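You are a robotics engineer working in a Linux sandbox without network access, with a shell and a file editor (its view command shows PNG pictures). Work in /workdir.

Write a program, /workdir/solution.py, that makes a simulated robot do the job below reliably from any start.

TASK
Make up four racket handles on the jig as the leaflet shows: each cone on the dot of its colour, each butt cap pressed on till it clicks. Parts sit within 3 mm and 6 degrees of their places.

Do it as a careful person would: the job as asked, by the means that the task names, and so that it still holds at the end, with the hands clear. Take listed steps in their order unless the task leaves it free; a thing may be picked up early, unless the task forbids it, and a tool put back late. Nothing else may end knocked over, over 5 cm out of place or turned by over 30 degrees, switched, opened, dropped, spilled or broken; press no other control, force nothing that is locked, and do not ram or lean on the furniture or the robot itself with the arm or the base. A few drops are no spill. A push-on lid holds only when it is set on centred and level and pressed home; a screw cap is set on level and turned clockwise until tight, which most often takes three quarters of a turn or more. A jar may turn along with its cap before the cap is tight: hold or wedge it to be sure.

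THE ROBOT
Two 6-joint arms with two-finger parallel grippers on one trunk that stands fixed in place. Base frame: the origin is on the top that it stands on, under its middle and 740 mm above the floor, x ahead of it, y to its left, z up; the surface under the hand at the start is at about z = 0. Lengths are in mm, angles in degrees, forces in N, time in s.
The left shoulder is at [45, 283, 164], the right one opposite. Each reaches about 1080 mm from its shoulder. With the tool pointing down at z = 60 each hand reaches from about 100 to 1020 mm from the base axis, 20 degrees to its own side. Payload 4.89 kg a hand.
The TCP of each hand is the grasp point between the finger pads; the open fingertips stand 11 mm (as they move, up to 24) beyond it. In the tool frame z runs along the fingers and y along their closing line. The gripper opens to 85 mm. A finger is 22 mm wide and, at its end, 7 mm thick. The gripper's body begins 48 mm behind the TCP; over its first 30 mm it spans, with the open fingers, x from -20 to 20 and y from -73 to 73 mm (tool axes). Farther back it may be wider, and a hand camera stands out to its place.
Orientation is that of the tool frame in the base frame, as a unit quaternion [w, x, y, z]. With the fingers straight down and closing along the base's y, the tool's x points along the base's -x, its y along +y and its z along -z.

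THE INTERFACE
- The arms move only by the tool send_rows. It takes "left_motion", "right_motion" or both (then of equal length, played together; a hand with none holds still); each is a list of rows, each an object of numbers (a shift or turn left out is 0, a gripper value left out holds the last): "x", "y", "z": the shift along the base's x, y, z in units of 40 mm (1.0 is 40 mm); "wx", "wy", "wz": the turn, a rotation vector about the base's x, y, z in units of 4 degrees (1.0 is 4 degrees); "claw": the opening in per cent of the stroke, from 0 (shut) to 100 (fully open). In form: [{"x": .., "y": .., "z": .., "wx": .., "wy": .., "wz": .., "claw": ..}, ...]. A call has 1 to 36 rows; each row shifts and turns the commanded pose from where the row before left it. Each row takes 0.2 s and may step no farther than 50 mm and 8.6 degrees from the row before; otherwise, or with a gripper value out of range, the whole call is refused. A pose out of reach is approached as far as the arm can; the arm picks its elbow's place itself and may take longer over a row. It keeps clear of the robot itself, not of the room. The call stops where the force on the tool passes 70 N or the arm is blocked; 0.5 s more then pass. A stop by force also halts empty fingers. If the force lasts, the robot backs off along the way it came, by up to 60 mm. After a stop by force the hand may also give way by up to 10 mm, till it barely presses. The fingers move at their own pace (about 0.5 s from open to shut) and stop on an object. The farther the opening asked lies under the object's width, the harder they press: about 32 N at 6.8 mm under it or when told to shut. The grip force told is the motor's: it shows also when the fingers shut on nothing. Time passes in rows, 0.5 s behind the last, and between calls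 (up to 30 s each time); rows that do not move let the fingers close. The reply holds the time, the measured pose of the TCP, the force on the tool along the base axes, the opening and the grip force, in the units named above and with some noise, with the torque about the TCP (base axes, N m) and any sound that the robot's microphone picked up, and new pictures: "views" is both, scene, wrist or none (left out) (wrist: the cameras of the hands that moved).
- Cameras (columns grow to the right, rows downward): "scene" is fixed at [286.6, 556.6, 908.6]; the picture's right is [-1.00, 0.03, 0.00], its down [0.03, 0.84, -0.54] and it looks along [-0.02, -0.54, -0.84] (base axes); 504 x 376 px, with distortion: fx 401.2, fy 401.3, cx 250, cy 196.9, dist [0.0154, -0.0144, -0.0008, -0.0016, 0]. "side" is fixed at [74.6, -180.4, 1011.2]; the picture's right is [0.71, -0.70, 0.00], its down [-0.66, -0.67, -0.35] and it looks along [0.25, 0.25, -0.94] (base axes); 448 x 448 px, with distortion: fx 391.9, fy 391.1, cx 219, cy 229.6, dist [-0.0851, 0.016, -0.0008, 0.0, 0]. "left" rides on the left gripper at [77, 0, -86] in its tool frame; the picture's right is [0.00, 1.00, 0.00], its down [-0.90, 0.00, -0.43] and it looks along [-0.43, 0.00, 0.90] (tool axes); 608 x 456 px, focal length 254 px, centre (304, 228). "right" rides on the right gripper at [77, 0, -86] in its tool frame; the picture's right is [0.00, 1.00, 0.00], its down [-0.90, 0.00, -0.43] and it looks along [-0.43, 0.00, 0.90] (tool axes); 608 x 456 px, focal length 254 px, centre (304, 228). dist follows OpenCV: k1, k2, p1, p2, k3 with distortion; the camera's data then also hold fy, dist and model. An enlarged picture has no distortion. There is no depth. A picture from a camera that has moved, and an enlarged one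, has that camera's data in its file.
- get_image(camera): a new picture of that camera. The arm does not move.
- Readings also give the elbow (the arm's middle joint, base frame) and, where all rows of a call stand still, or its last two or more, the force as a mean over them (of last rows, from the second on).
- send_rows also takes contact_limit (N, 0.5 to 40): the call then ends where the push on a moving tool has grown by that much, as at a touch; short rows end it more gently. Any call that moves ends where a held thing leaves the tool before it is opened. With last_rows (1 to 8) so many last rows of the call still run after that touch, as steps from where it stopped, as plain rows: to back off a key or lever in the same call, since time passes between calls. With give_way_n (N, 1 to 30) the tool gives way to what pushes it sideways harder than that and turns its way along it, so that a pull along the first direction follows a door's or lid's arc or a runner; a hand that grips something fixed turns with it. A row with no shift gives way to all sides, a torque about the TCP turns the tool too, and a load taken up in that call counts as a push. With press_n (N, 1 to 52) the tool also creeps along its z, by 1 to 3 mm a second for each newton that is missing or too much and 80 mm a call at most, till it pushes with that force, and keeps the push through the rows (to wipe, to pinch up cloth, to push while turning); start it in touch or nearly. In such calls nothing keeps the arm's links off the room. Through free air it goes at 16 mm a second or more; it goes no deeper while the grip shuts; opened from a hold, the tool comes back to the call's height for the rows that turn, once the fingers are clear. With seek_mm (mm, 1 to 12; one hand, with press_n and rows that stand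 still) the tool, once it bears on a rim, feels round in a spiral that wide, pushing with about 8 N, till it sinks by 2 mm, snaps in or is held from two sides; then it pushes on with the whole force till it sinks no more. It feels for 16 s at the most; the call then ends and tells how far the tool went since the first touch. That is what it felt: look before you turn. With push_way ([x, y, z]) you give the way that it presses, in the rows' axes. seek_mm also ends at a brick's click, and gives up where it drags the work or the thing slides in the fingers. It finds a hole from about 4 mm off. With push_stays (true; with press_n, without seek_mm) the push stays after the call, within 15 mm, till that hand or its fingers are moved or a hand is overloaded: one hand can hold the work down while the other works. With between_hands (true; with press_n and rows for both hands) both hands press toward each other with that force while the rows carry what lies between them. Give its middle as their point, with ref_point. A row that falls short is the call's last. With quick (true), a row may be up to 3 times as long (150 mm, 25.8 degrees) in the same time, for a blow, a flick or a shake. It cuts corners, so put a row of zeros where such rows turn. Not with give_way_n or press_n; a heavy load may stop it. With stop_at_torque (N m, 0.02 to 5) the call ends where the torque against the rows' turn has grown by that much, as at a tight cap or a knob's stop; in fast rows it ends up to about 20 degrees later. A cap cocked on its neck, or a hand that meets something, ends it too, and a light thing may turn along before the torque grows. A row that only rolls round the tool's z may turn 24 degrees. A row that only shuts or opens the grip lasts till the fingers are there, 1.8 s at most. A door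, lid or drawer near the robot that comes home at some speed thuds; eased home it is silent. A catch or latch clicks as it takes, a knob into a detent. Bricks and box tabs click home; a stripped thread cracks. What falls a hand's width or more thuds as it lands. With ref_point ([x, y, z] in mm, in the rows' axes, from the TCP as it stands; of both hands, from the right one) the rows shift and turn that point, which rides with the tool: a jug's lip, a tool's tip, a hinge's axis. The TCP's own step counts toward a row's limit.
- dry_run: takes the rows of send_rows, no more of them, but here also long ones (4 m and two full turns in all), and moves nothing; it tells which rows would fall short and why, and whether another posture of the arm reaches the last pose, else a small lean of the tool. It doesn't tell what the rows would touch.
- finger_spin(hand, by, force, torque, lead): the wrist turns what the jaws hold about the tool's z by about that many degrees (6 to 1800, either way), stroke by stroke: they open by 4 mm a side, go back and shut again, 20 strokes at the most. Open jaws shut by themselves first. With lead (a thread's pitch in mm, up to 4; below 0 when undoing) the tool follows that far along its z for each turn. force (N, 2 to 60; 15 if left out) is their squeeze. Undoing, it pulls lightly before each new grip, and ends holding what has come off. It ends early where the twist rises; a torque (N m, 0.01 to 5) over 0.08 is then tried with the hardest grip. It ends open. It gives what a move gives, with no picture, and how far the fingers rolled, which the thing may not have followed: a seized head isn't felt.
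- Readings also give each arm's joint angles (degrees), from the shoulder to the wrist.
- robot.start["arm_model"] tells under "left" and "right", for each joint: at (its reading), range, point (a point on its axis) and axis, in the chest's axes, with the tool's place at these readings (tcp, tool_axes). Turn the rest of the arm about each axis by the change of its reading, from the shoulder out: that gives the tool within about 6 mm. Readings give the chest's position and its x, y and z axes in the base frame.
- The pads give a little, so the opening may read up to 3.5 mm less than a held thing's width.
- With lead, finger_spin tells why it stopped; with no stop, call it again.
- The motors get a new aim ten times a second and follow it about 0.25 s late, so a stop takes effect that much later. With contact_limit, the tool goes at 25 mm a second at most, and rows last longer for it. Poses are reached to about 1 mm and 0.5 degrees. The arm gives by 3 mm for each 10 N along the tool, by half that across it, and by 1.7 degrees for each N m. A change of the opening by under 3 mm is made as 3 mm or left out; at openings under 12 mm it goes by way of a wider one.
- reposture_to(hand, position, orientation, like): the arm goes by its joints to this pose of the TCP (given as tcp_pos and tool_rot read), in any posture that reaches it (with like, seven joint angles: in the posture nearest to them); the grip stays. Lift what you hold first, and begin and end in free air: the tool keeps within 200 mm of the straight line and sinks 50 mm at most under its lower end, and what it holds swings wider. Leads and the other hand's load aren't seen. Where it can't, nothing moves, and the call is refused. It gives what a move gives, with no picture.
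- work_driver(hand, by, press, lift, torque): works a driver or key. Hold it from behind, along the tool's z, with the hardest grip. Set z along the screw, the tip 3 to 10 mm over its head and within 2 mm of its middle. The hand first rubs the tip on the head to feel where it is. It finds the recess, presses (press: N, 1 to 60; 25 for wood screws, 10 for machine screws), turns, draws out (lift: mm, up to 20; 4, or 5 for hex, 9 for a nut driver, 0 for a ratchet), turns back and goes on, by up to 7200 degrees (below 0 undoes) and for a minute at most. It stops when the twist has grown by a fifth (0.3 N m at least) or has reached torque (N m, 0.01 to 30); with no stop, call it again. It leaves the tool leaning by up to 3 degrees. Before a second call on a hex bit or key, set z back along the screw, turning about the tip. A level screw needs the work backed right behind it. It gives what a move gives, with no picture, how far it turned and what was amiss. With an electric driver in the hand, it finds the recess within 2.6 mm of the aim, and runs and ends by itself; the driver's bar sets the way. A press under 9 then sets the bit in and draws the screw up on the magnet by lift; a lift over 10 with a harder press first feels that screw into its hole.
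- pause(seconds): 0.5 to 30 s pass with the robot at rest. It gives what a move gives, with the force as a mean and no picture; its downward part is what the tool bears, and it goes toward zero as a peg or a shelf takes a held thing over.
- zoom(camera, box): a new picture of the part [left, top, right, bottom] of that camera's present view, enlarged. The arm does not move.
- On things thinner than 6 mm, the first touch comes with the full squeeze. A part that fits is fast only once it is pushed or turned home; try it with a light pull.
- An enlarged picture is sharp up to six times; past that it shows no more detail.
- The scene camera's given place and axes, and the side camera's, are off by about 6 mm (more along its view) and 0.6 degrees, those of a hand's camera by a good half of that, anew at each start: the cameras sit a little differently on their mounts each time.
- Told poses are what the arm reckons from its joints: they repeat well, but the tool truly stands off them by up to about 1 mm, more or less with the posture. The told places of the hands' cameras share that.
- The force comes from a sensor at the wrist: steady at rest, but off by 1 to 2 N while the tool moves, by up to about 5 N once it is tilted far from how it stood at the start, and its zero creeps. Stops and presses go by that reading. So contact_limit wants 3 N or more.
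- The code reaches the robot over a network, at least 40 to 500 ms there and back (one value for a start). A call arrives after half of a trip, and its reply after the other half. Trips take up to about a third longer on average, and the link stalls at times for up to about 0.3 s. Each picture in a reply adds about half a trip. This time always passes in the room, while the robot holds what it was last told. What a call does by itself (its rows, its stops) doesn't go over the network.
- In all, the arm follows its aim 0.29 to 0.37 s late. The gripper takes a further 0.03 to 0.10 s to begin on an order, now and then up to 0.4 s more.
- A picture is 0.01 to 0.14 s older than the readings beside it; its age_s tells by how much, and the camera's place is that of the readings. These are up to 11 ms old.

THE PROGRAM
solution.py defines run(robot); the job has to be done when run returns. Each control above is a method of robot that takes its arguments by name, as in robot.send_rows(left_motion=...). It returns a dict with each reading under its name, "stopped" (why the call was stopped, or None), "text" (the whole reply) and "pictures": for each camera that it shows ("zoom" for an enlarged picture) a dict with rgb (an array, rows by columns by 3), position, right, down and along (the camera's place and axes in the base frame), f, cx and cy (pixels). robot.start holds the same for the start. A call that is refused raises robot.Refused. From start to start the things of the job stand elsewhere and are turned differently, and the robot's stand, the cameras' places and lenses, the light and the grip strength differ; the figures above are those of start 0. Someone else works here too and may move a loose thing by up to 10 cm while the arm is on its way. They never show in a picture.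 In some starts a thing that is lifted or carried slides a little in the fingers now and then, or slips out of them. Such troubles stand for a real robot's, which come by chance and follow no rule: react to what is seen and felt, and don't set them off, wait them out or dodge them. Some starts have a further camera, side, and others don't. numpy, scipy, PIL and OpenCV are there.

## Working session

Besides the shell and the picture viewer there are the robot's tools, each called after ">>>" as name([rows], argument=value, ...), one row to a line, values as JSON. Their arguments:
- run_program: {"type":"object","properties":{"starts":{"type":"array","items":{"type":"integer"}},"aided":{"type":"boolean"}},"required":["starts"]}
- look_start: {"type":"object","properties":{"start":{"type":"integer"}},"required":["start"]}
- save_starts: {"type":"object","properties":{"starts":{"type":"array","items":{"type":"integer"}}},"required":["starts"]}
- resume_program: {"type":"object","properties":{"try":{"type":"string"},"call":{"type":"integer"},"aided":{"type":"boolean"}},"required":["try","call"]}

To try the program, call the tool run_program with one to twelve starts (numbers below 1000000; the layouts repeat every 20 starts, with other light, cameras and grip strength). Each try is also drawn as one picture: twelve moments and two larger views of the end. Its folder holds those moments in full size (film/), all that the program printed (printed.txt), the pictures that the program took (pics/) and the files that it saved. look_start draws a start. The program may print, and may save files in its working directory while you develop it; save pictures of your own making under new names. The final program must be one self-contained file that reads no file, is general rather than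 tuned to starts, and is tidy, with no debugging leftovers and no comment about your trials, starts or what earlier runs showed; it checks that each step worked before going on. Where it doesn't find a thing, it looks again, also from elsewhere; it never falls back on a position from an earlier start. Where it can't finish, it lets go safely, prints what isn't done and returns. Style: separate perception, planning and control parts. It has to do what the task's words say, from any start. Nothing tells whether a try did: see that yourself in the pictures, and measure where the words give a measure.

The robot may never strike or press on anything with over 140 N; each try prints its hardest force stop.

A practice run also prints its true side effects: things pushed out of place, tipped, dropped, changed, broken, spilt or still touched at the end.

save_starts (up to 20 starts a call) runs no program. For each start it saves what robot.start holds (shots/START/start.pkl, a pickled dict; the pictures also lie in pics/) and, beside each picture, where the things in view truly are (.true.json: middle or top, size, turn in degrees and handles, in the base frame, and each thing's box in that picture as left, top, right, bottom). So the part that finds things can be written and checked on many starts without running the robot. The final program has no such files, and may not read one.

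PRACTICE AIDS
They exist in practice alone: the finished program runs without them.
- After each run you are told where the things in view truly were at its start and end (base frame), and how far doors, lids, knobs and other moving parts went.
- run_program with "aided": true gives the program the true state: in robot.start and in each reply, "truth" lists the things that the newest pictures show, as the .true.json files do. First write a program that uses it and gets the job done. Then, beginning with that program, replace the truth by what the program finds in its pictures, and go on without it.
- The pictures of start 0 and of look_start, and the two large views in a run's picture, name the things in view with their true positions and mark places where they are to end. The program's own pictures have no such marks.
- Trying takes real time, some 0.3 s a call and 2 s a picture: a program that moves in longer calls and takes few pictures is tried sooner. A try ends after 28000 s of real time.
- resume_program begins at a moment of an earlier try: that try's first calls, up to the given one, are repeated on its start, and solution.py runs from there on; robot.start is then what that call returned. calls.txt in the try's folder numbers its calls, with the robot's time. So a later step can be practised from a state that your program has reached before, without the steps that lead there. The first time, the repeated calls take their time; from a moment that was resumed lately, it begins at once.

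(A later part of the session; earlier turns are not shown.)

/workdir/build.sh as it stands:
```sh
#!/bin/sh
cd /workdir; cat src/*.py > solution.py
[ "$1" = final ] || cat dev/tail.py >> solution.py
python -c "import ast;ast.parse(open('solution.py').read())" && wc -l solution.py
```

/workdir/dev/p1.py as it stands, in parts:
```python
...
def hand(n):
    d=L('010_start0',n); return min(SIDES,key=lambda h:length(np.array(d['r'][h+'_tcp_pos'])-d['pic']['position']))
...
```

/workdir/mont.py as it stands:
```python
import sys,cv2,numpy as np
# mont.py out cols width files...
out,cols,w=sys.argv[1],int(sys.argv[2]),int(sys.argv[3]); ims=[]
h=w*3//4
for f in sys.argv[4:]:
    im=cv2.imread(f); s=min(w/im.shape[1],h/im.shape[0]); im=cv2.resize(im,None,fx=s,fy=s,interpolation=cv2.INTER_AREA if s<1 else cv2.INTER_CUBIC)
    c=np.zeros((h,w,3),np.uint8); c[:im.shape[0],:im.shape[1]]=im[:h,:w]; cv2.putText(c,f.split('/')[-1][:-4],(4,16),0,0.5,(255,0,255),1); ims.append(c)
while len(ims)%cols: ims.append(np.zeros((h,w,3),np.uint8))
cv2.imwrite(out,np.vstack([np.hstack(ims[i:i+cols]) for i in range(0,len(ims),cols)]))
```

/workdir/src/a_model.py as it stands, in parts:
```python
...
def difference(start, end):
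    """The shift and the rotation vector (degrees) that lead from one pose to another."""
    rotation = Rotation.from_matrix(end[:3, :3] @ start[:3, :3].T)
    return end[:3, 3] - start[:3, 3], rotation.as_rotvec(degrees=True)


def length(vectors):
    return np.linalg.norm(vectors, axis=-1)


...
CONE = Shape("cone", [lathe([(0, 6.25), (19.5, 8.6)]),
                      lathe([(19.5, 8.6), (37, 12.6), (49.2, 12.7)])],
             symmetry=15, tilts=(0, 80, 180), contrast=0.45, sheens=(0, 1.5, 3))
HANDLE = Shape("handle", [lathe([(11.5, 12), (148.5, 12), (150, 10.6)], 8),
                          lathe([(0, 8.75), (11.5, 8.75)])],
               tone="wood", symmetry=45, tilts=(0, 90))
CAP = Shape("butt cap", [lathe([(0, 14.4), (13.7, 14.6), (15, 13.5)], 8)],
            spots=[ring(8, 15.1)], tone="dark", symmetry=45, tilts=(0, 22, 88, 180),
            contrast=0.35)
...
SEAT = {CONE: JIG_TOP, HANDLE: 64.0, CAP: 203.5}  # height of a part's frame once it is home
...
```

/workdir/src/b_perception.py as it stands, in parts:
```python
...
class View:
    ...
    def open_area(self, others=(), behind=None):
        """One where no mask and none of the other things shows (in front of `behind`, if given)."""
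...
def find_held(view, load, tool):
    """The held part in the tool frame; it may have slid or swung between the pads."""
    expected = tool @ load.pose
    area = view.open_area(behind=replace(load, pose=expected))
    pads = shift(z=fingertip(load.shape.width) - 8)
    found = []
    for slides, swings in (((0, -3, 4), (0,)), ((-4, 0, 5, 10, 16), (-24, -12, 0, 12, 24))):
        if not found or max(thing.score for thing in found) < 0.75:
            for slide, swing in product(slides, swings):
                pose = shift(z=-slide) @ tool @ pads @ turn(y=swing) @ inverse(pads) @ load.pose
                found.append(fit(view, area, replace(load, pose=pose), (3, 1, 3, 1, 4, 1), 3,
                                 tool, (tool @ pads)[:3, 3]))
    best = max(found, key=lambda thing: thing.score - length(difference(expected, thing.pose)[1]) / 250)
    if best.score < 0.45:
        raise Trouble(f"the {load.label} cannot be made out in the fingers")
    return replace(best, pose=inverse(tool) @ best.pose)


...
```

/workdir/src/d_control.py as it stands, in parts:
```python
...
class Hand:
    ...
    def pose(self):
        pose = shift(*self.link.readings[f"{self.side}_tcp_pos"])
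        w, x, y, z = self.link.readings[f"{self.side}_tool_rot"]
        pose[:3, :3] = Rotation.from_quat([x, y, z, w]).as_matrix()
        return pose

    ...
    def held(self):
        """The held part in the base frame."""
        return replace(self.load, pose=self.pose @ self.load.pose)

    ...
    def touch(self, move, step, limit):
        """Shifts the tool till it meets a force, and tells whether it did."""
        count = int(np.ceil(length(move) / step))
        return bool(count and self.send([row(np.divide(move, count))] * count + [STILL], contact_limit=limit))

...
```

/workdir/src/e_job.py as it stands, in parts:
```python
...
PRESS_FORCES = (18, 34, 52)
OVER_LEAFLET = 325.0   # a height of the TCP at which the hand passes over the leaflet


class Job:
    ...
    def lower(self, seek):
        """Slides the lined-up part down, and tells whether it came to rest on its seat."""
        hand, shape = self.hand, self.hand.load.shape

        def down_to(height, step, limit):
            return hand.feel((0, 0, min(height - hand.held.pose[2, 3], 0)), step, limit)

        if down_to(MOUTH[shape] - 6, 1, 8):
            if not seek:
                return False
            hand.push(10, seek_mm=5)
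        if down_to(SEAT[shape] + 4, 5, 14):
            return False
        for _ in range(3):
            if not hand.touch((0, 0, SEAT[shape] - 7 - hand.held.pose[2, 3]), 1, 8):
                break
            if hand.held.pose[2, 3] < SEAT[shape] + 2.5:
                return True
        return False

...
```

```bash
cd /workdir && export OMP_NUM_THREADS=1 && time python dev/reg.py '01[6-9]' find_held 2>&1 | cut -c1-230 | awk 'NF>1' | tail -32
```

```text
017_start26 143 find_held yellow cone e4.0 s1.00 t1/4; 154 find_held yellow cone e4.5 s1.00 t0/3
017_start38 263 find_held handle e7.2 s0.83 t2/0; 274 find_held handle e3.4 s0.83 t1/1
018_start20 260 find_held green cone e3.0 s0.86 t4/6; 829 find_held butt cap e5.0 s0.68 t3/1; 837 find_held butt cap e9.2 s0.87 t1/3; 865 find_held butt cap e8.7 s0.89 t5/4
018_start30 289 find_held blue cone e9.8 s0.73 t8/3
018_start35 614 find_held butt cap e3.2 s0.76 t4/1
019_start20 121 find_held TROUBLE the red cone cannot be made out in the fingers; 225 find_held blue cone e3.0 s0.97 t1/3
019_start30 173 find_held blue cone e8.2 s0.79 t10/6; 177 find_held blue cone e7.1 s0.82 t5/15; 186 find_held blue cone e6.4 s0.90 t8/15; 198 find_held blue cone e4.0 s1.00 t1/3; 403 find_held handle e3.2 s0.90 t2/1; 411 find_held
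('find_held', 'butt cap') 91 err [1.3 2.5 9.2] score [0.68 0.8  0.97]
('find_held', 'cone') 113 err [1.5 4.  9.8] score [0.73 0.85 1.  ]
('find_held', 'handle') 98 err [1.2 2.2 7.2] score [0.75 0.86 0.97]
real	2m51.134s
user	5m19.445s
sys	0m5.037s
```

```bash
cd /workdir && export OMP_NUM_THREADS=1 && python - <<'E'
import sys; sys.path.insert(0,'dev'); from sub import sub
sub('src/e_job.py',[
('''OVER_LEAFLET = 325.0   # a height of the TCP at which the hand passes over the leaflet
''','''OVER_LEAFLET = 325.0   # a height of the TCP at which the hand passes over the leaflet
HEIGHT_DOUBT = {CONE: 3.5, HANDLE: 8.0, CAP: 2.5}   # how well the height of a held part is known
'''),
('''        hand, shape = self.hand, self.hand.load.shape

        def down_to''','''        hand, shape = self.hand, self.hand.load.shape
        highest, lowest = SEAT[shape] + HEIGHT_DOUBT[shape], SEAT[shape] - HEIGHT_DOUBT[shape]

        def down_to'''),
('''down_to(SEAT[shape] + 4, 5, 14)''','''down_to(highest + 1.5, 5, 14)'''),
('''hand.touch((0, 0, SEAT[shape] - 7 - hand.held.pose[2, 3]), 1, 8)''','''hand.touch((0, 0, lowest - 4.5 - hand.held.pose[2, 3]), 1, 8)'''),
('''if hand.held.pose[2, 3] < SEAT[shape] + 2.5:''','''if hand.held.pose[2, 3] < highest:'''),
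])
sub('src/b_perception.py',[
('''    best = max(found, key=lambda thing: thing.score - length(difference(expected, thing.pose)[1]) / 250)
''','''    best = max(found, key=likelihood)
'''),
('''    expected = tool @ load.pose
    area = view.open_area(behind=replace(load, pose=expected))
''','''    def likelihood(thing):
        swing = length(difference(expected.pose, thing.pose)[1])
        return thing.score - swing / 250 - length(thing.centre - expected.centre) / 120

    expected = replace(load, pose=tool @ load.pose)
    area = view.open_area(behind=expected)
''')])
E
python dev/reg.py '01[6-9]' find_held 2>&1 | cut -c1-330 | awk 'NF>1' | tail -32
```

```text
017_start26 143 find_held yellow cone e4.0 s1.00 t1/4; 154 find_held yellow cone e4.5 s1.00 t0/3
017_start38 263 find_held handle e7.7 s0.83 t1/0; 274 find_held handle e3.4 s0.83 t1/1
018_start20 260 find_held green cone e3.0 s0.86 t4/6; 829 find_held butt cap e5.0 s0.68 t3/1; 837 find_held butt cap e9.2 s0.87 t1/3; 865 find_held butt cap e8.6 s0.89 t5/4; 869 find_held butt cap e5.0 s0.80 t1/2
018_start30 289 find_held blue cone e7.1 s0.72 t11/3
018_start35 614 find_held butt cap e3.1 s0.76 t4/1
019_start20 121 find_held TROUBLE the red cone cannot be made out in the fingers; 225 find_held blue cone e3.0 s0.97 t1/3
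019_start30 173 find_held blue cone e8.2 s0.79 t10/6; 177 find_held blue cone e7.1 s0.82 t5/15; 186 find_held blue cone e6.4 s0.90 t8/15; 198 find_held blue cone e3.9 s1.00 t1/3; 411 find_held handle e3.3 s0.90 t1/2
('find_held', 'butt cap') 91 err [1.3 2.8 9.2] score [0.68 0.8  0.97]
('find_held', 'cone') 113 err [1.5 3.9 8.2] score [0.72 0.85 1.  ]
('find_held', 'handle') 98 err [1.2 2.2 7.7] score [0.75 0.86 0.97]
```

```bash
cd /workdir && python - <<'E'
import sys; sys.path.insert(0,'dev'); from sub import sub
sub('src/b_perception.py',[
('''    best = max(found, key=likelihood)
''','''    best = max(found, key=lambda thing: thing.score - length(difference(expected, thing.pose)[1]) / 250)
'''),
('''    def likelihood(thing):
        swing = length(difference(expected.pose, thing.pose)[1])
        return thing.score - swing / 250 - length(thing.centre - expected.centre) / 120

    expected = replace(load, pose=tool @ load.pose)
    area = view.open_area(behind=expected)
''','''    expected = tool @ load.pose
    area = view.open_area(behind=replace(load, pose=expected))
''')])
E
python mont.py v/a.png 3 500 runs/022_start54/o183_held.jpg runs/022_start55/o201_held.jpg runs/017_start38/o263_held.jpg
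```

```text
(no output)
```

View /workdir/v/a.png

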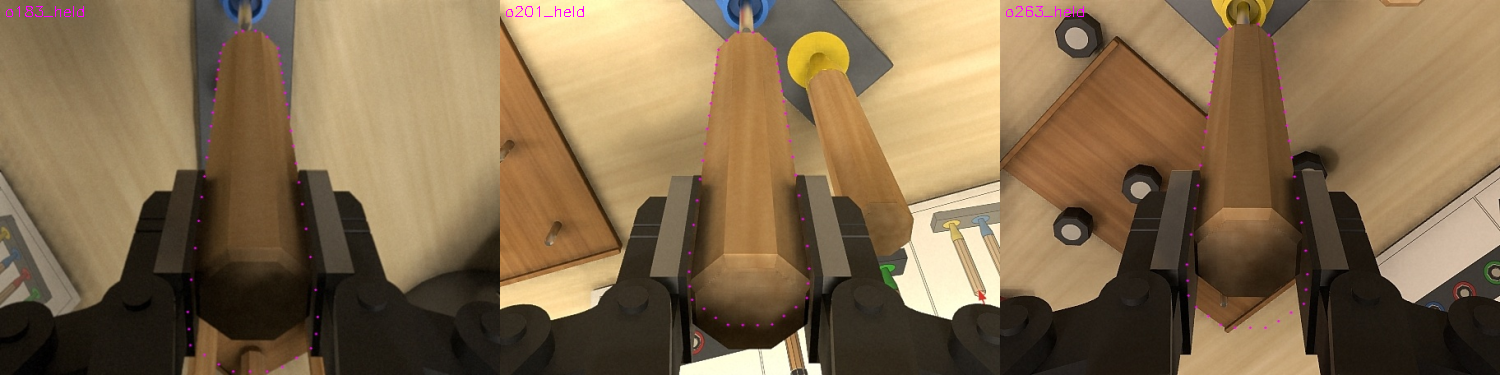

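```bash
cd /workdir && ./build.sh
```

```text
2024 solution.py
```

>>> run_program(starts=[61,62,63,64,65,66,67,68,69,70,71,72])

```text
start 61: the program ran to its end; ended at 854 s after 469 calls; force stops 0; side effects: none; picture: runs/023_start61/film.png
truly, at the start (base frame, mm): handle jig middle [160.0, 75.0, 61.0], turned -90.0 degrees; handle cone middle [299.0, -170.0, 33.0], turned -152.0 degrees; wooden handle middle [200.0, 364.0, 83.0], turned 105.0 degrees; handle cone middle [193.0, -254.0, 33.0], turned -61.0 degrees; wooden handle middle [218.0, 294.0, 83.0], turned 105.0 degrees; handle cone middle [347.0, -177.0, 33.0], turned 48.0 degrees; wooden handle middle [277.0, 384.0, 83.0], turned 105.0 degrees; handle cone middle [231.0, -112.0, 25.0], turned -112.0 degrees; wooden handle middle [295.0, 314.0, 83.0], turned 105.0 degrees; butt cap middle [255.0, -267.0, 16.0], turned 71.0 degrees; butt cap middle [310.0, -281.0, 12.0], turned -131.0 degrees; butt cap middle [207.0, -159.0, 16.0], turned 90.0 degrees; butt cap middle [314.0, -110.0, 12.0], turned -179.0 degrees; handle leaflet middle [510.0, 88.0, 133.0], turned -91.0 degrees; cone board middle [250.0, -195.0, 17.0], turned -90.0 degrees; red t-shirt middle [267.0, -494.0, 32.0], its own corners (two of the hem, then the upper outer ends) [[346.0, -490.0, 1.0], [274.0, -498.0, 1.0], [218.0, -396.0, 1.0], [322.0, -571.0, 1.0]], the middle of its top edge [183.0, -472.0, 5.0], 21% lying open
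truly, at the end (base frame, mm): handle jig middle [160.0, 75.0, 61.0], turned -90.0 degrees; handle cone middle [160.0, 180.0, 51.0], turned -100.0 degrees; wooden handle middle [160.0, -30.0, 139.0], turned 90.0 degrees; handle cone middle [160.0, 110.0, 51.0], turned 74.0 degrees; wooden handle middle [160.0, 110.0, 139.0], turned 135.0 degrees; handle cone middle [160.0, 40.0, 51.0], turned 130.0 degrees; wooden handle middle [160.0, 40.0, 139.0], turned 135.0 degrees; handle cone middle [160.0, -30.0, 51.0], turned -91.0 degrees; wooden handle middle [160.0, 180.0, 139.0], turned 135.0 degrees; butt cap middle [160.0, 40.0, 211.0], turned 91.0 degrees; butt cap middle [160.0, 179.0, 212.0], turned 46.0 degrees; butt cap middle [160.0, -30.0, 211.0], turned 89.0 degrees; butt cap middle [160.0, 110.0, 211.0], turned -180.0 degrees; unwinder leaflet middle [529.0, -365.0, 813.0], turned -90.0 degrees
Trouble: there is no way to the seat of the red cone
All four handles are made up.

start 62: the program ran to its end; ended at 863 s after 436 calls; force stops 0; side effects: none; picture: runs/023_start62/film.png
truly, at the start (base frame, mm): handle jig middle [158.0, 210.0, 61.0], turned -169.0 degrees; handle cone middle [373.0, -118.0, 33.0], turned 32.0 degrees; wooden handle middle [240.0, 431.0, 83.0], turned 90.0 degrees; handle cone middle [347.0, -177.0, 33.0], turned 67.0 degrees; wooden handle middle [240.0, 359.0, 83.0], turned 90.0 degrees; handle cone middle [351.0, -62.0, 25.0], turned 142.0 degrees; wooden handle middle [320.0, 431.0, 83.0], turned 90.0 degrees; handle cone middle [308.0, -109.0, 33.0], turned 90.0 degrees; wooden handle middle [320.0, 359.0, 83.0], turned 90.0 degrees; butt cap middle [204.0, -150.0, 16.0], turned 138.0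 degrees; butt cap middle [286.0, -230.0, 12.0], turned 6.0 degrees; butt cap middle [252.0, -58.0, 12.0], turned -26.0 degrees; butt cap middle [257.0, -181.0, 16.0], turned 90.0 degrees; handle leaflet middle [561.0, 75.0, 133.0], turned -91.0 degrees; handle board middle [280.0, 395.0, 22.0], turned -90.0 degrees; cone board middle [300.0, -145.0, 17.0], turned -90.0 degrees
truly, at the end (base frame, mm): handle jig middle [158.0, 210.0, 61.0], turned -169.0 degrees; handle cone middle [261.0, 230.0, 51.0], turned 70.0 degrees; wooden handle middle [55.0, 189.0, 139.0], turned -168.0 degrees; handle cone middle [192.0, 217.0, 51.0], turned 105.0 degrees; wooden handle middle [261.0, 231.0, 139.0], turned 101.0 degrees; handle cone middle [124.0, 203.0, 51.0], turned -167.0 degrees; wooden handle middle [123.0, 203.0, 139.0], turned -168.0 degrees; handle cone middle [55.0, 189.0, 51.0], turned -156.0 degrees; wooden handle middle [192.0, 217.0, 139.0], turned 56.0 degrees; butt cap middle [192.0, 217.0, 211.0], turned -168.0 degrees; butt cap middle [123.0, 203.0, 211.0], turned -168.0 degrees; butt cap middle [55.0, 189.0, 211.0], turned -33.0 degrees; butt cap middle [261.0, 231.0, 211.0], turned 146.0 degrees
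All four handles are made up.

start 63: the program ran to its end; ended at 939 s after 430 calls; force stops 0; side effects: none; picture: runs/023_start63/film.png
truly, at the start (base frame, mm): handle jig middle [206.0, 151.0, 61.0], turned -103.0 degrees; handle cone middle [360.0, -144.0, 33.0], turned -31.0 degrees; wooden handle middle [240.0, 431.0, 83.0], turned 90.0 degrees; handle cone middle [320.0, -195.0, 33.0], turned -84.0 degrees; wooden handle middle [240.0, 359.0, 83.0], turned 90.0 degrees; handle cone middle [391.0, -201.0, 33.0], turned 39.0 degrees; wooden handle middle [320.0, 431.0, 83.0], turned 90.0 degrees; handle cone middle [363.0, -87.0, 33.0], turned 128.0 degrees; wooden handle middle [320.0, 359.0, 83.0], turned 90.0 degrees; butt cap middle [202.0, -109.0, 16.0], turned 90.0 degrees; butt cap middle [207.0, -212.0, 16.0], turned -154.0 degrees; butt cap middle [313.0, -47.0, 8.0], turned 167.0 degrees; butt cap middle [263.0, -56.0, 12.0], turned -91.0 degrees; handle leaflet middle [549.0, 138.0, 133.0], turned -91.0 degrees; handle board middle [280.0, 395.0, 22.0], turned -90.0 degrees; cone board middle [300.0, -145.0, 17.0], turned -90.0 degrees
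truly, at the end (base frame, mm): handle jig middle [206.0, 151.0, 61.0], turned -103.0 degrees; handle cone middle [230.0, 254.0, 51.0], turned 14.0 degrees; wooden handle middle [230.0, 253.0, 139.0], turned -148.0 degrees; handle cone middle [214.0, 185.0, 51.0], turned -72.0 degrees; wooden handle middle [214.0, 185.0, 139.0], turned 32.0 degrees; handle cone middle [198.0, 117.0, 51.0], turned 74.0 degrees; wooden handle middle [182.0, 49.0, 139.0], turned -13.0 degrees; handle cone middle [182.0, 49.0, 51.0], turned 119.0 degrees; wooden handle middle [198.0, 117.0, 139.0], turned 32.0 degrees; butt cap middle [198.0, 117.0, 211.0], turned 122.0 degrees; butt cap middle [182.0, 49.0, 211.0], turned -148.0 degrees; butt cap middle [214.0, 185.0, 211.0], turned 167.0 degrees; butt cap middle [230.0, 253.0, 211.0], turned -103.0 degrees
All four handles are made up.

start 64: the program ran to its end; ended at 936 s after 430 calls; force stops 0; side effects: none; picture: runs/023_start64/film.png
truly, at the start (base frame, mm): handle jig middle [160.0, 125.0, 61.0], turned -90.0 degrees; handle cone middle [306.0, -100.0, 33.0], turned -5.0 degrees; wooden handle middle [205.0, 428.0, 83.0], turned 88.0 degrees; handle cone middle [271.0, -177.0, 33.0], turned 63.0 degrees; wooden handle middle [203.0, 356.0, 83.0], turned 88.0 degrees; handle cone middle [338.0, -181.0, 33.0], turned 90.0 degrees; wooden handle middle [285.0, 426.0, 83.0], turned 88.0 degrees; handle cone middle [298.0, -52.0, 25.0], turned -59.0 degrees; wooden handle middle [282.0, 354.0, 83.0], turned 88.0 degrees; butt cap middle [167.0, -132.0, 16.0], turned -132.0 degrees; butt cap middle [180.0, -197.0, 16.0], turned 177.0 degrees; butt cap middle [204.0, -60.0, 12.0], turned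 82.0 degrees; butt cap middle [226.0, -195.0, 16.0], turned 0.0 degrees; handle leaflet middle [513.0, 81.0, 133.0], turned -88.0 degrees; cone board middle [250.0, -145.0, 17.0], turned -90.0 degrees; handle board middle [244.0, 391.0, 22.0], turned -92.0 degrees
truly, at the end (base frame, mm): handle jig middle [160.0, 125.0, 61.0], turned -90.0 degrees; handle cone middle [160.0, 230.0, 51.0], turned 90.0 degrees; wooden handle middle [160.0, 160.0, 139.0], turned -180.0 degrees; handle cone middle [160.0, 161.0, 51.0], turned 80.0 degrees; wooden handle middle [160.0, 20.0, 139.0], turned 90.0 degrees; handle cone middle [160.0, 91.0, 51.0], turned 128.0 degrees; wooden handle middle [160.0, 230.0, 139.0], turned -135.0 degrees; handle cone middle [160.0, 20.0, 51.0], turned -45.0 degrees; wooden handle middle [160.0, 90.0, 139.0], turned 45.0 degrees; butt cap middle [160.0, 90.0, 211.0], turned -135.0 degrees; butt cap middle [160.0, 160.0, 211.0], turned -134.0 degrees; butt cap middle [160.0, 230.0, 211.0], turned 90.0 degrees; butt cap middle [160.0, 20.0, 211.0], turned 1.0 degrees; unwinder leaflet middle [529.0, -315.0, 813.0], turned -90.0 degrees
All four handles are made up.

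start 65: the program ran to its end; ended at 775 s after 428 calls; force stops 0; side effects: none; picture: runs/023_start65/film.png
truly, at the start (base frame, mm): handle jig middle [219.0, 87.0, 61.0], turned 161.0 degrees; handle cone middle [388.0, -109.0, 33.0], turned 90.0 degrees; wooden handle middle [240.0, 431.0, 83.0], turned 90.0 degrees; handle cone middle [308.0, -181.0, 33.0], turned 90.0 degrees; wooden handle middle [240.0, 359.0, 83.0], turned 90.0 degrees; handle cone middle [367.0, -153.0, 33.0], turned -166.0 degrees; wooden handle middle [320.0, 431.0, 83.0], turned 90.0 degrees; handle cone middle [328.0, -83.0, 33.0], turned 165.0 degrees; wooden handle middle [320.0, 359.0, 83.0], turned 90.0 degrees; butt cap middle [416.0, 37.0, 8.0], turned -123.0 degrees; butt cap middle [373.0, -230.0, 12.0], turned 61.0 degrees; butt cap middle [257.0, -109.0, 16.0], turned 90.0 degrees; butt cap middle [257.0, -181.0, 16.0], turned 90.0 degrees; handle leaflet middle [565.0, 105.0, 133.0], turned -87.0 degrees; handle board middle [280.0, 395.0, 22.0], turned -90.0 degrees; cone board middle [300.0, -145.0, 17.0], turned -90.0 degrees
truly, at the end (base frame, mm): handle jig middle [219.0, 87.0, 61.0], turned 161.0 degrees; handle cone middle [318.0, 53.0, 51.0], turned 107.0 degrees; wooden handle middle [186.0, 99.0, 139.0], turned -109.0 degrees; handle cone middle [252.0, 76.0, 51.0], turned 119.0 degrees; wooden handle middle [318.0, 53.0, 139.0], turned 71.0 degrees; handle cone middle [186.0, 98.0, 51.0], turned -128.0 degrees; wooden handle middle [119.0, 121.0, 139.0], turned 26.0 degrees; handle cone middle [119.0, 121.0, 51.0], turned -150.0 degrees; wooden handle middle [252.0, 76.0, 139.0], turned 71.0 degrees; butt cap middle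 [318.0, 53.0, 211.0], turned -109.0 degrees; butt cap middle [119.0, 121.0, 211.0], turned -109.0 degrees; butt cap middle [252.0, 76.0, 211.0], turned 116.0 degrees; butt cap middle [186.0, 99.0, 211.0], turned 116.0 degrees
All four handles are made up.

start 66: the program ran to its end; ended at 936 s after 471 calls; force stops 0; side effects: none; picture: runs/023_start66/film.png
truly, at the start (base frame, mm): handle jig middle [197.0, 20.0, 61.0], turned -135.0 degrees; handle cone middle [363.0, -175.0, 33.0], turned 96.0 degrees; wooden handle middle [241.0, 335.0, 83.0], turned 96.0 degrees; handle cone middle [305.0, -195.0, 33.0], turned 161.0 degrees; wooden handle middle [239.0, 263.0, 83.0], turned 88.0 degrees; handle cone middle [357.0, -222.0, 33.0], turned 62.0 degrees; wooden handle middle [321.0, 332.0, 83.0], turned 93.0 degrees; handle cone middle [262.0, -145.0, 10.0], turned 172.0 degrees; wooden handle middle [318.0, 261.0, 83.0], turned 93.0 degrees; butt cap middle [376.0, -331.0, 12.0], turned 89.0 degrees; butt cap middle [212.0, -331.0, 12.0], turned -142.0 degrees; butt cap middle [311.0, -258.0, 16.0], turned 90.0 degrees; butt cap middle [257.0, -281.0, 16.0], turned 90.0 degrees; handle leaflet middle [555.0, 15.0, 133.0], turned -87.0 degrees; cone board middle [300.0, -245.0, 17.0], turned -90.0 degrees; red t-shirt middle [317.0, -544.0, 32.0], its own corners (two of the hem, then the upper outer ends) [[396.0, -540.0, 1.0], [324.0, -548.0, 1.0], [268.0, -446.0, 1.0], [372.0, -621.0, 1.0]], the middle of its top edge [233.0, -522.0, 5.0], 21% lying open
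truly, at the end (base frame, mm): handle jig middle [197.0, 20.0, 61.0], turned -135.0 degrees; handle cone middle [271.0, 95.0, 51.0], turned 128.0 degrees; wooden handle middle [222.0, 45.0, 139.0], turned 90.0 degrees; handle cone middle [222.0, 45.0, 51.0], turned -127.0 degrees; wooden handle middle [172.0, -5.0, 139.0], turned 90.0 degrees; handle cone middle [173.0, -5.0, 51.0], turned 108.0 degrees; wooden handle middle [123.0, -55.0, 139.0], turned 90.0 degrees; handle cone middle [123.0, -55.0, 51.0], turned -149.0 degrees; wooden handle middle [271.0, 94.0, 139.0], turned 90.0 degrees; butt cap middle [123.0, -55.0, 211.0], turned 90.0 degrees; butt cap middle [271.0, 94.0, 211.0], turned 45.0 degrees; butt cap middle [222.0, 45.0, 211.0], turned 91.0 degrees; butt cap middle [172.0, -5.0, 211.0], turned 90.0 degrees
Trouble: the fingers have missed the butt cap
All four handles are made up.

start 67: the program ran to its end; ended at 976 s after 531 calls; force stops 0; side effects: none; picture: runs/023_start67/film.png
truly, at the start (base frame, mm): handle jig middle [151.0, 44.0, 61.0], turned -100.0 degrees; handle cone middle [210.0, -147.0, 25.0], turned -19.0 degrees; wooden handle middle [204.0, 330.0, 83.0], turned 86.0 degrees; handle cone middle [276.0, -223.0, 33.0], turned -56.0 degrees; wooden handle middle [198.0, 258.0, 83.0], turned 86.0 degrees; handle cone middle [306.0, -285.0, 33.0], turned 56.0 degrees; wooden handle middle [283.0, 324.0, 83.0], turned 86.0 degrees; handle cone middle [320.0, -160.0, 25.0], turned 154.0 degrees; wooden handle middle [278.0, 252.0, 83.0], turned 86.0 degrees; butt cap middle [152.0, -209.0, 16.0], turned 90.0 degrees; butt cap middle [157.0, -361.0, 8.0], turned -133.0 degrees; butt cap middle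 [200.0, -229.0, 16.0], turned 168.0 degrees; butt cap middle [207.0, -281.0, 16.0], turned 90.0 degrees; handle leaflet middle [519.0, 17.0, 133.0], turned -88.0 degrees; cone board middle [250.0, -245.0, 17.0], turned -90.0 degrees; red t-shirt middle [267.0, -544.0, 32.0], its own corners (two of the hem, then the upper outer ends) [[346.0, -540.0, 1.0], [274.0, -548.0, 1.0], [218.0, -446.0, 1.0], [322.0, -621.0, 1.0]], the middle of its top edge [183.0, -522.0, 5.0], 21% lying open
truly, at the end (base frame, mm): handle jig middle [151.0, 44.0, 61.0], turned -100.0 degrees; handle cone middle [170.0, 148.0, 51.0], turned 16.0 degrees; wooden handle middle [169.0, 147.0, 139.0], turned 80.0 degrees; handle cone middle [157.0, 79.0, 51.0], turned 13.0 degrees; wooden handle middle [145.0, 10.0, 139.0], turned 80.0 degrees; handle cone middle [144.0, 10.0, 51.0], turned 114.0 degrees; wooden handle middle [157.0, 79.0, 139.0], turned 80.0 degrees; handle cone middle [133.0, -60.0, 51.0], turned -70.0 degrees; wooden handle middle [132.0, -59.0, 139.0], turned 80.0 degrees; butt cap middle [132.0, -59.0, 211.0], turned 80.0 degrees; butt cap middle [169.0, 147.0, 211.0], turned 79.0 degrees; butt cap middle [145.0, 10.0, 211.0], turned 170.0 degrees; butt cap middle [157.0, 79.0, 211.0], turned 125.0 degrees
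Trouble: the fingers have missed the yellow cone
Trouble: the yellow cone does not go on
All four handles are made up.

start 68: the program ran to its end; ended at 839 s after 494 calls; force stops 0; side effects: none; picture: runs/023_start68/film.png
truly, at the start (base frame, mm): handle jig middle [210.0, 125.0, 61.0], turned -90.0 degrees; handle cone middle [363.0, -48.0, 25.0], turned 136.0 degrees; wooden handle middle [240.0, 431.0, 83.0], turned 90.0 degrees; handle cone middle [354.0, -195.0, 33.0], turned 29.0 degrees; wooden handle middle [240.0, 359.0, 83.0], turned 90.0 degrees; handle cone middle [377.0, -142.0, 33.0], turned 161.0 degrees; wooden handle middle [320.0, 431.0, 83.0], turned 90.0 degrees; handle cone middle [311.0, -114.0, 33.0], turned 90.0 degrees; wooden handle middle [320.0, 359.0, 83.0], turned 90.0 degrees; butt cap middle [215.0, -138.0, 16.0], turned 54.0 degrees; butt cap middle [236.0, -232.0, 13.0], turned 101.0 degrees; butt cap middle [300.0, -66.0, 13.0], turned 11.0 degrees; butt cap middle [260.0, -186.0, 16.0], turned 90.0 degrees; handle leaflet middle [570.0, 141.0, 133.0], turned -88.0 degrees; handle board middle [280.0, 395.0, 22.0], turned -90.0 degrees; cone board middle [303.0, -150.0, 17.0], turned -90.0 degrees
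truly, at the end (base frame, mm): handle jig middle [210.0, 125.0, 61.0], turned -90.0 degrees; handle cone middle [210.0, 230.0, 51.0], turned 173.0 degrees; wooden handle middle [210.0, 230.0, 139.0], turned 180.0 degrees; handle cone middle [210.0, 160.0, 51.0], turned -15.0 degrees; wooden handle middle [210.0, 20.0, 139.0], turned 90.0 degrees; handle cone middle [210.0, 90.0, 51.0], turned -159.0 degrees; wooden handle middle [210.0, 160.0, 139.0], turned 0.0 degrees; handle cone middle [210.0, 20.0, 51.0], turned 121.0 degrees; wooden handle middle [210.0, 90.0, 139.0], turned 90.0 degrees; butt cap middle [210.0, 20.0, 211.0], turned 45.0 degrees; butt cap middle [210.0, 160.0, 212.0], turned -90.0 degrees; butt cap middle [210.0, 230.0, 211.0], turned -1.0 degrees; butt cap middle [210.0, 90.0, 211.0], turned 91.0 degrees
Trouble: the fingers have missed the red cone
All four handles are made up.

start 69: the program ran to its end; ended at 722 s after 418 calls; force stops 0; side effects: none; picture: runs/023_start69/film.png
truly, at the start (base frame, mm): handle jig middle [160.0, 121.0, 61.0], turned 170.0 degrees; handle cone middle [249.0, -97.0, 25.0], turned -139.0 degrees; wooden handle middle [218.0, 378.0, 83.0], turned 87.0 degrees; handle cone middle [332.0, -102.0, 25.0], turned 49.0 degrees; wooden handle middle [214.0, 306.0, 83.0], turned 87.0 degrees; handle cone middle [338.0, -231.0, 33.0], turned 90.0 degrees; wooden handle middle [298.0, 373.0, 83.0], turned 87.0 degrees; handle cone middle [236.0, -155.0, 33.0], turned 0.0 degrees; wooden handle middle [294.0, 302.0, 83.0], turned 87.0 degrees; butt cap middle [142.0, -172.0, 16.0], turned -31.0 degrees; butt cap middle [152.0, -231.0, 16.0], turned 90.0 degrees; butt cap middle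 [204.0, -224.0, 16.0], turned -138.0 degrees; butt cap middle [320.0, -179.0, 16.0], turned -137.0 degrees; handle leaflet middle [510.0, 72.0, 133.0], turned -90.0 degrees; cone board middle [250.0, -195.0, 17.0], turned -90.0 degrees; handle board middle [256.0, 340.0, 22.0], turned -93.0 degrees
truly, at the end (base frame, mm): handle jig middle [160.0, 121.0, 61.0], turned 170.0 degrees; handle cone middle [264.0, 102.0, 51.0], turned -132.0 degrees; wooden handle middle [194.0, 115.0, 139.0], turned 80.0 degrees; handle cone middle [194.0, 115.0, 51.0], turned 69.0 degrees; wooden handle middle [263.0, 103.0, 139.0], turned 80.0 degrees; handle cone middle [125.0, 127.0, 51.0], turned 133.0 degrees; wooden handle middle [57.0, 140.0, 139.0], turned 124.0 degrees; handle cone middle [57.0, 140.0, 51.0], turned 38.0 degrees; wooden handle middle [126.0, 127.0, 139.0], turned 125.0 degrees; butt cap middle [57.0, 140.0, 211.0], turned -56.0 degrees; butt cap middle [126.0, 127.0, 211.0], turned 125.0 degrees; butt cap middle [194.0, 115.0, 211.0], turned -100.0 degrees; butt cap middle [263.0, 103.0, 211.0], turned -100.0 degrees; unwinder leaflet middle [529.0, -365.0, 813.0], turned -90.0 degrees
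All four handles are made up.

start 70: the program ran to its end; ended at 1024 s after 542 calls; force stops 0; side effects: none; picture: runs/023_start70/film.png
truly, at the start (base frame, mm): handle jig middle [282.0, 54.0, 61.0], turned -123.0 degrees; handle cone middle [454.0, -175.0, 33.0], turned 133.0 degrees; wooden handle middle [344.0, 375.0, 83.0], turned 93.0 degrees; handle cone middle [372.0, -201.0, 33.0], turned -7.0 degrees; wooden handle middle [347.0, 303.0, 83.0], turned 43.0 degrees; handle cone middle [483.0, -245.0, 33.0], turned -152.0 degrees; wooden handle middle [424.0, 379.0, 83.0], turned 91.0 degrees; handle cone middle [408.0, -159.0, 33.0], turned 90.0 degrees; wooden handle middle [427.0, 307.0, 83.0], turned 87.0 degrees; butt cap middle [311.0, -134.0, 16.0], turned -162.0 degrees; butt cap middle [325.0, -281.0, 12.0], turned 85.0 degrees; butt cap middle [362.0, -121.0, 16.0], turned 170.0 degrees; butt cap middle [417.0, -114.0, 13.0], turned -92.0 degrees; handle leaflet middle [649.0, 87.0, 133.0], turned -91.0 degrees; handle board middle [386.0, 341.0, 22.0], turned -87.0 degrees; cone board middle [400.0, -195.0, 17.0], turned -90.0 degrees
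truly, at the end (base frame, mm): handle jig middle [282.0, 54.0, 61.0], turned -123.0 degrees; handle cone middle [340.0, 142.0, 51.0], turned -78.0 degrees; wooden handle middle [263.0, 25.0, 139.0], turned 11.0 degrees; handle cone middle [301.0, 83.0, 51.0], turned 27.0 degrees; wooden handle middle [224.0, -34.0, 139.0], turned -33.0 degrees; handle cone middle [263.0, 25.0, 51.0], turned -116.0 degrees; wooden handle middle [340.0, 141.0, 139.0], turned 57.0 degrees; handle cone middle [225.0, -33.0, 51.0], turned 117.0 degrees; wooden handle middle [301.0, 83.0, 139.0], turned 57.0 degrees; butt cap middle [263.0, 25.0, 211.0], turned -169.0 degrees; butt cap middle [224.0, -34.0, 211.0], turned -34.0 degrees; butt cap middle [340.0, 141.0, 211.0], turned -168.0 degrees; butt cap middle [301.0, 83.0, 211.0], turned -78.0 degrees
Trouble: the blue cone does not go on
Trouble: the fingers have missed the green cone
All four handles are made up.

start 71: the program ran to its end; ended at 795 s after 464 calls; force stops 0; side effects: none; picture: runs/023_start71/film.png
truly, at the start (base frame, mm): handle jig middle [206.0, 122.0, 61.0], turned -13.0 degrees; handle cone middle [355.0, -96.0, 25.0], turned -136.0 degrees; wooden handle middle [239.0, 378.0, 83.0], turned 75.0 degrees; handle cone middle [268.0, -241.0, 33.0], turned 86.0 degrees; wooden handle middle [235.0, 306.0, 83.0], turned 84.0 degrees; handle cone middle [388.0, -195.0, 33.0], turned -71.0 degrees; wooden handle middle [318.0, 375.0, 83.0], turned 81.0 degrees; handle cone middle [324.0, -214.0, 33.0], turned 12.0 degrees; wooden handle middle [315.0, 302.0, 83.0], turned 89.0 degrees; butt cap middle [202.0, -159.0, 16.0], turned 90.0 degrees; butt cap middle [202.0,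 -231.0, 16.0], turned 90.0 degrees; butt cap middle [257.0, -159.0, 16.0], turned 90.0 degrees; butt cap middle [296.0, -106.0, 12.0], turned -98.0 degrees; handle leaflet middle [560.0, 59.0, 133.0], turned -91.0 degrees; handle board middle [277.0, 340.0, 22.0], turned -92.0 degrees; cone board middle [300.0, -195.0, 17.0], turned -90.0 degrees
truly, at the end (base frame, mm): handle jig middle [206.0, 122.0, 61.0], turned -13.0 degrees; handle cone middle [104.0, 146.0, 51.0], turned -101.0 degrees; wooden handle middle [240.0, 115.0, 139.0], turned 77.0 degrees; handle cone middle [172.0, 129.0, 51.0], turned -89.0 degrees; wooden handle middle [308.0, 99.0, 139.0], turned 77.0 degrees; handle cone middle [240.0, 115.0, 51.0], turned -27.0 degrees; wooden handle middle [172.0, 130.0, 139.0], turned 77.0 degrees; handle cone middle [308.0, 99.0, 51.0], turned 14.0 degrees; wooden handle middle [103.0, 145.0, 139.0], turned 122.0 degrees; butt cap middle [240.0, 115.0, 211.0], turned 123.0 degrees; butt cap middle [172.0, 130.0, 211.0], turned 122.0 degrees; butt cap middle [308.0, 99.0, 211.0], turned 122.0 degrees; butt cap middle [103.0, 145.0, 211.0], turned -103.0 degrees
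Trouble: the fingers have missed the red cone
All four handles are made up.

start 72: the program ran to its end; ended at 2018 s after 808 calls; force stops 0; side effects: none; picture: runs/023_start72/film.png
truly, at the start (base frame, mm): handle jig middle [147.0, 156.0, 61.0], turned 173.0 degrees; handle cone middle [313.0, -296.0, 33.0], turned -153.0 degrees; wooden handle middle [234.0, 337.0, 83.0], turned 95.0 degrees; handle cone middle [336.0, -149.0, 25.0], turned 152.0 degrees; wooden handle middle [234.0, 265.0, 83.0], turned 102.0 degrees; handle cone middle [400.0, -242.0, 33.0], turned 46.0 degrees; wooden handle middle [314.0, 336.0, 83.0], turned 95.0 degrees; handle cone middle [337.0, -233.0, 33.0], turned -94.0 degrees; wooden handle middle [313.0, 265.0, 83.0], turned 89.0 degrees; butt cap middle [244.0, -330.0, 12.0], turned -174.0 degrees; butt cap middle [207.0, -227.0, 16.0], turned 12.0 degrees; butt cap middle [262.0, -165.0, 14.0], turned -89.0 degrees; butt cap middle [398.0, -185.0, 16.0], turned 89.0 degrees; handle leaflet middle [568.0, -38.0, 133.0], turned -90.0 degrees; cone board middle [300.0, -245.0, 17.0], turned -90.0 degrees; red t-shirt middle [317.0, -544.0, 32.0], its own corners (two of the hem, then the upper outer ends) [[396.0, -540.0, 1.0], [324.0, -548.0, 1.0], [268.0, -446.0, 1.0], [372.0, -621.0, 1.0]], the middle of its top edge [233.0, -522.0, 5.0], 21% lying open
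truly, at the end (base frame, mm): handle jig middle [147.0, 156.0, 61.0], turned 173.0 degrees; handle cone middle [251.0, 144.0, 51.0], turned -98.0 degrees; wooden handle middle [251.0, 143.0, 139.0], turned 82.0 degrees; handle cone middle [181.0, 152.0, 51.0], turned -167.0 degrees; wooden handle middle [182.0, 152.0, 139.0], turned 83.0 degrees; handle cone middle [112.0, 160.0, 51.0], turned 116.0 degrees; wooden handle middle [43.0, 168.0, 139.0], turned 128.0 degrees; handle cone middle [43.0, 168.0, 51.0], turned 50.0 degrees; wooden handle middle [113.0, 160.0, 139.0], turned 83.0 degrees; butt cap middle [361.0, -45.0, 8.0], turned -135.0 degrees; butt cap middle [251.0, 143.0, 211.0], turned 38.0 degrees; butt cap middle [113.0, 160.0, 211.0], turned -52.0 degrees; butt cap middle [182.0, 152.0, 211.0], turned 127.0 degrees
Trouble: the fingers have missed the butt cap
Trouble: the butt cap has slipped out of the fingers
Trouble: the butt cap cannot be reached
Trouble: the butt cap has slipped out of the fingers
Trouble: the butt cap cannot be reached
Not done: station 4 has no butt cap
```

```bash
cd /workdir && n=$(grep -n "missed the butt" runs/023_start72/log.txt | head -1 | cut -d: -f1); tail -n +$((n-6)) runs/023_start72/log.txt | grep -v "  jig \| board \|stopped in row.*the force" | sed 's/survey \(True\|False\).*/survey \1/' | cut -c1-150 | awk '/== butt cap [012]/{skip=1} /== butt cap 3|survey|PRINT/{skip=0} !skip' | head -150
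```

```text
[315  904s] PRINT Trouble: the fingers have missed the butt cap
[326  925s] survey True
[326  925s]       butt cap [ 245.8 -330.9   12.1] h4.3 t19.8 s1.00
[326  925s]       butt cap [ 192.4 -135.1    7.5] h22.6 t0.0 s1.00
[326  925s]       butt cap [ 401.2 -186.5   15.5] h0.5 t0.0 s1.00
[361 1013s] == butt cap 3
[364 1025s]   plan left c6.4 g0.5 open44 lean5 pick3.0 [ 245.6 -338.6   32.9]
[366 1028s]   examine butt cap [ 244.6 -329.9   12.2] h-82.3 t19.9 s0.98
[368 1030s]   plan left c5.6 g0 open44 lean5 pick3.6 [ 243.9 -331.8   33.4]
[372 1041s]      left {'contact_limit': 12} [243.8, -330.4, 97.2] F [0.1, -0.8, -0.8] w 0.0 stopped in row 13 (left hand): the held thing left the too
[374 1046s] PRINT Trouble: the butt cap has slipped out of the fingers
[385 1073s] survey True
[385 1073s]       butt cap [ 401.1 -186.5   15.5] h-0.6 t0.0 s1.00
[385 1073s]       butt cap [ 261.4 -364.4    7.5] h-162.9 t180.0 s1.00
[426 1184s] == butt cap 3
[426 1184s]   plan None
[431 1191s]   examine butt cap [ 261.  -363.1    7.5] h-162.5 t180.0 s0.99
[431 1192s]   plan None
[431 1192s]   plan None
[431 1192s]   plan None
[431 1193s]   plan None
[431 1196s]   plan None
[431 1199s]   plan None
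[431 1207s]   plan None
[431 1212s]   plan None
[431 1212s]   plan None
[431 1212s]   plan None
[431 1214s]   plan None
[431 1216s]   plan None
[431 1218s]   plan None
[434 1238s]   plan left c4.7 g0 open44 lean0 pick3.0 [ 261.  -363.1   28.8]
[436 1240s]   examine butt cap [ 260.9 -363.9    7.5] h-162.4 t180.0 s0.99
[438 1243s]   plan left c4.5 g0 open44 lean0 pick3.1 [ 260.9 -363.9   28.8]
[449 1275s]   plan None
[454 1280s]   examine butt cap [255.7 -76.1   7.5] h-135.3 t180.0 s1.00
[454 1280s]   plan None
[454 1280s]   plan None
[454 1281s]   plan None
[454 1281s]   plan None
[454 1285s]   plan None
[454 1294s]   plan None
[454 1299s]   plan None
[454 1303s]   plan None
[454 1303s]   plan None
[454 1303s]   plan None
[454 1306s]   plan None
[454 1309s]   plan None
[454 1312s]   plan None
[457 1332s]   plan left c3.4 g0 open44 lean0 pick2.1 [255.7 -76.1  28.8]
[459 1334s]   examine butt cap [255.5 -75.7   7.5] h179.6 t180.0 s1.00
[461 1336s]   plan left c3.3 g0 open44 lean0 pick2.1 [255.5 -75.7  28.8]
[474 1368s]   plan None
[479 1373s]   examine butt cap [360.9 -46.8   7.5] h-179.6 t180.0 s0.99
[479 1373s]   plan None
[479 1374s]   plan None
[479 1374s]   plan None
[479 1374s]   plan None
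[479 1378s]   plan None
[479 1388s]   plan None
[479 1393s]   plan None
[479 1397s]   plan None
[479 1397s]   plan None
[479 1397s]   plan None
[479 1400s]   plan None
[479 1403s]   plan None
[479 1406s]   plan None
[482 1427s]   plan left c3.4 g0 open44 lean0 pick2.1 [360.9 -46.8  28.8]
[484 1429s]   examine butt cap [360.8 -46.4   7.5] h-179.5 t180.0 s0.96
[486 1431s]   plan left c3.3 g0 open44 lean0 pick2.1 [360.8 -46.4  28.8]
[498 1461s]   plan None
[503 1466s]   examine butt cap [255.2 -75.7   7.5] h-134.9 t180.0 s1.00
[503 1466s]   plan None
[503 1467s]   plan None
[503 1467s]   plan None
[503 1467s]   plan None
[503 1471s]   plan None
[503 1480s]   plan None
[503 1485s]   plan None
[503 1489s]   plan None
[503 1489s]   plan None
[503 1489s]   plan None
[503 1492s]   plan None
[503 1494s]   plan None
[503 1497s]   plan None
[506 1517s]   plan left c3.4 g0 open44 lean0 pick2.1 [255.2 -75.7  28.8]
[508 1519s]   examine butt cap [255.5 -75.4   7.5] h-179.9 t180.0 s1.00
[510 1521s]   plan left c3.3 g0 open44 lean0 pick2.1 [255.5 -75.4  28.8]
[525 1555s]   plan None
[530 1561s]   examine butt cap [360.  -45.7   7.5] h-180.0 t180.0 s1.00
[530 1561s]   plan None
[530 1561s]   plan None
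[530 1561s]   plan None
[530 1562s]   plan None
[530 1566s]   plan None
[530 1575s]   plan None
[530 1579s]   plan None
[530 1584s]   plan None
[530 1584s]   plan None
[530 1584s]   plan None
[530 1586s]   plan None
[530 1589s]   plan None
[530 1592s]   plan None
[533 1612s]   plan left c3.4 g0 open44 lean0 pick2.1 [360.  -45.7  28.8]
[535 1613s]   examine butt cap [360.2 -45.4   7.5] h-180.0 t180.0 s1.00
[537 1615s]   plan left c3.3 g0 open44 lean0 pick2.1 [360.2 -45.4  28.8]
[548 1644s]   plan None
[553 1649s]   examine butt cap [255.3 -75.6   7.5] h-134.9 t180.0 s0.99
[553 1649s]   plan None
[553 1649s]   plan None
[553 1649s]   plan None
[553 1649s]   plan None
[553 1653s]   plan None
[553 1662s]   plan None
[553 1667s]   plan None
[553 1671s]   plan None
[553 1671s]   plan None
[553 1671s]   plan None
[553 1674s]   plan None
[553 1676s]   plan None
[553 1679s]   plan None
[556 1699s]   plan left c3.4 g0 open44 lean0 pick2.1 [255.3 -75.6  28.8]
[558 1701s]   examine butt cap [255.4 -75.4   7.5] h-179.9 t180.0 s1.00
[560 1703s]   plan left c3.3 g0 open44 lean0 pick2.1 [255.4 -75.4  28.8]
[571 1735s] PRINT Trouble: the butt cap cannot be reached
[583 1759s] survey True
[583 1759s]       butt cap [363.6 -46.6   7.5] h-135.4 t180.0 s1.00
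[583 1759s] == butt cap 3
[583 1759s]   plan None
[587 1771s]     track True butt cap [359.9 -44.2   7.5] h-135.6 t180.0 s1.00 moved [-3.7  2.4  0. ]
[588 1772s]   examine butt cap [360.1 -44.2   7.5] h179.1 t180.0 s1.00
[588 1772s]   plan None
[588 1773s]   plan None
[588 1773s]   plan None
[588 1773s]   plan None
[588 1777s]   plan None
[588 1786s]   plan None
[588 1791s]   plan None
[588 1795s]   plan None
[588 1795s]   plan None
[588 1795s]   plan None
[588 1798s]   plan None
[588 1800s]   plan None
[588 1803s]   plan None
[591 1824s]   plan right c3.4 g0 open44 lean0 pick2.1 [360.1 -44.2  28.8]
[593 1826s]   examine butt cap [359.8 -44.    7.5] h179.0 t180.0 s1.00
[595 1827s]   plan right c3.3 g0 open44 lean0 pick2.1 [359.8 -44.   28.8]
[609 1859s]   plan None
[614 1864s]   examine butt cap [254.8 -73.3   7.5] h179.8 t180.0 s1.00
[614 1864s]   plan None
[614 1865s]   plan None
```

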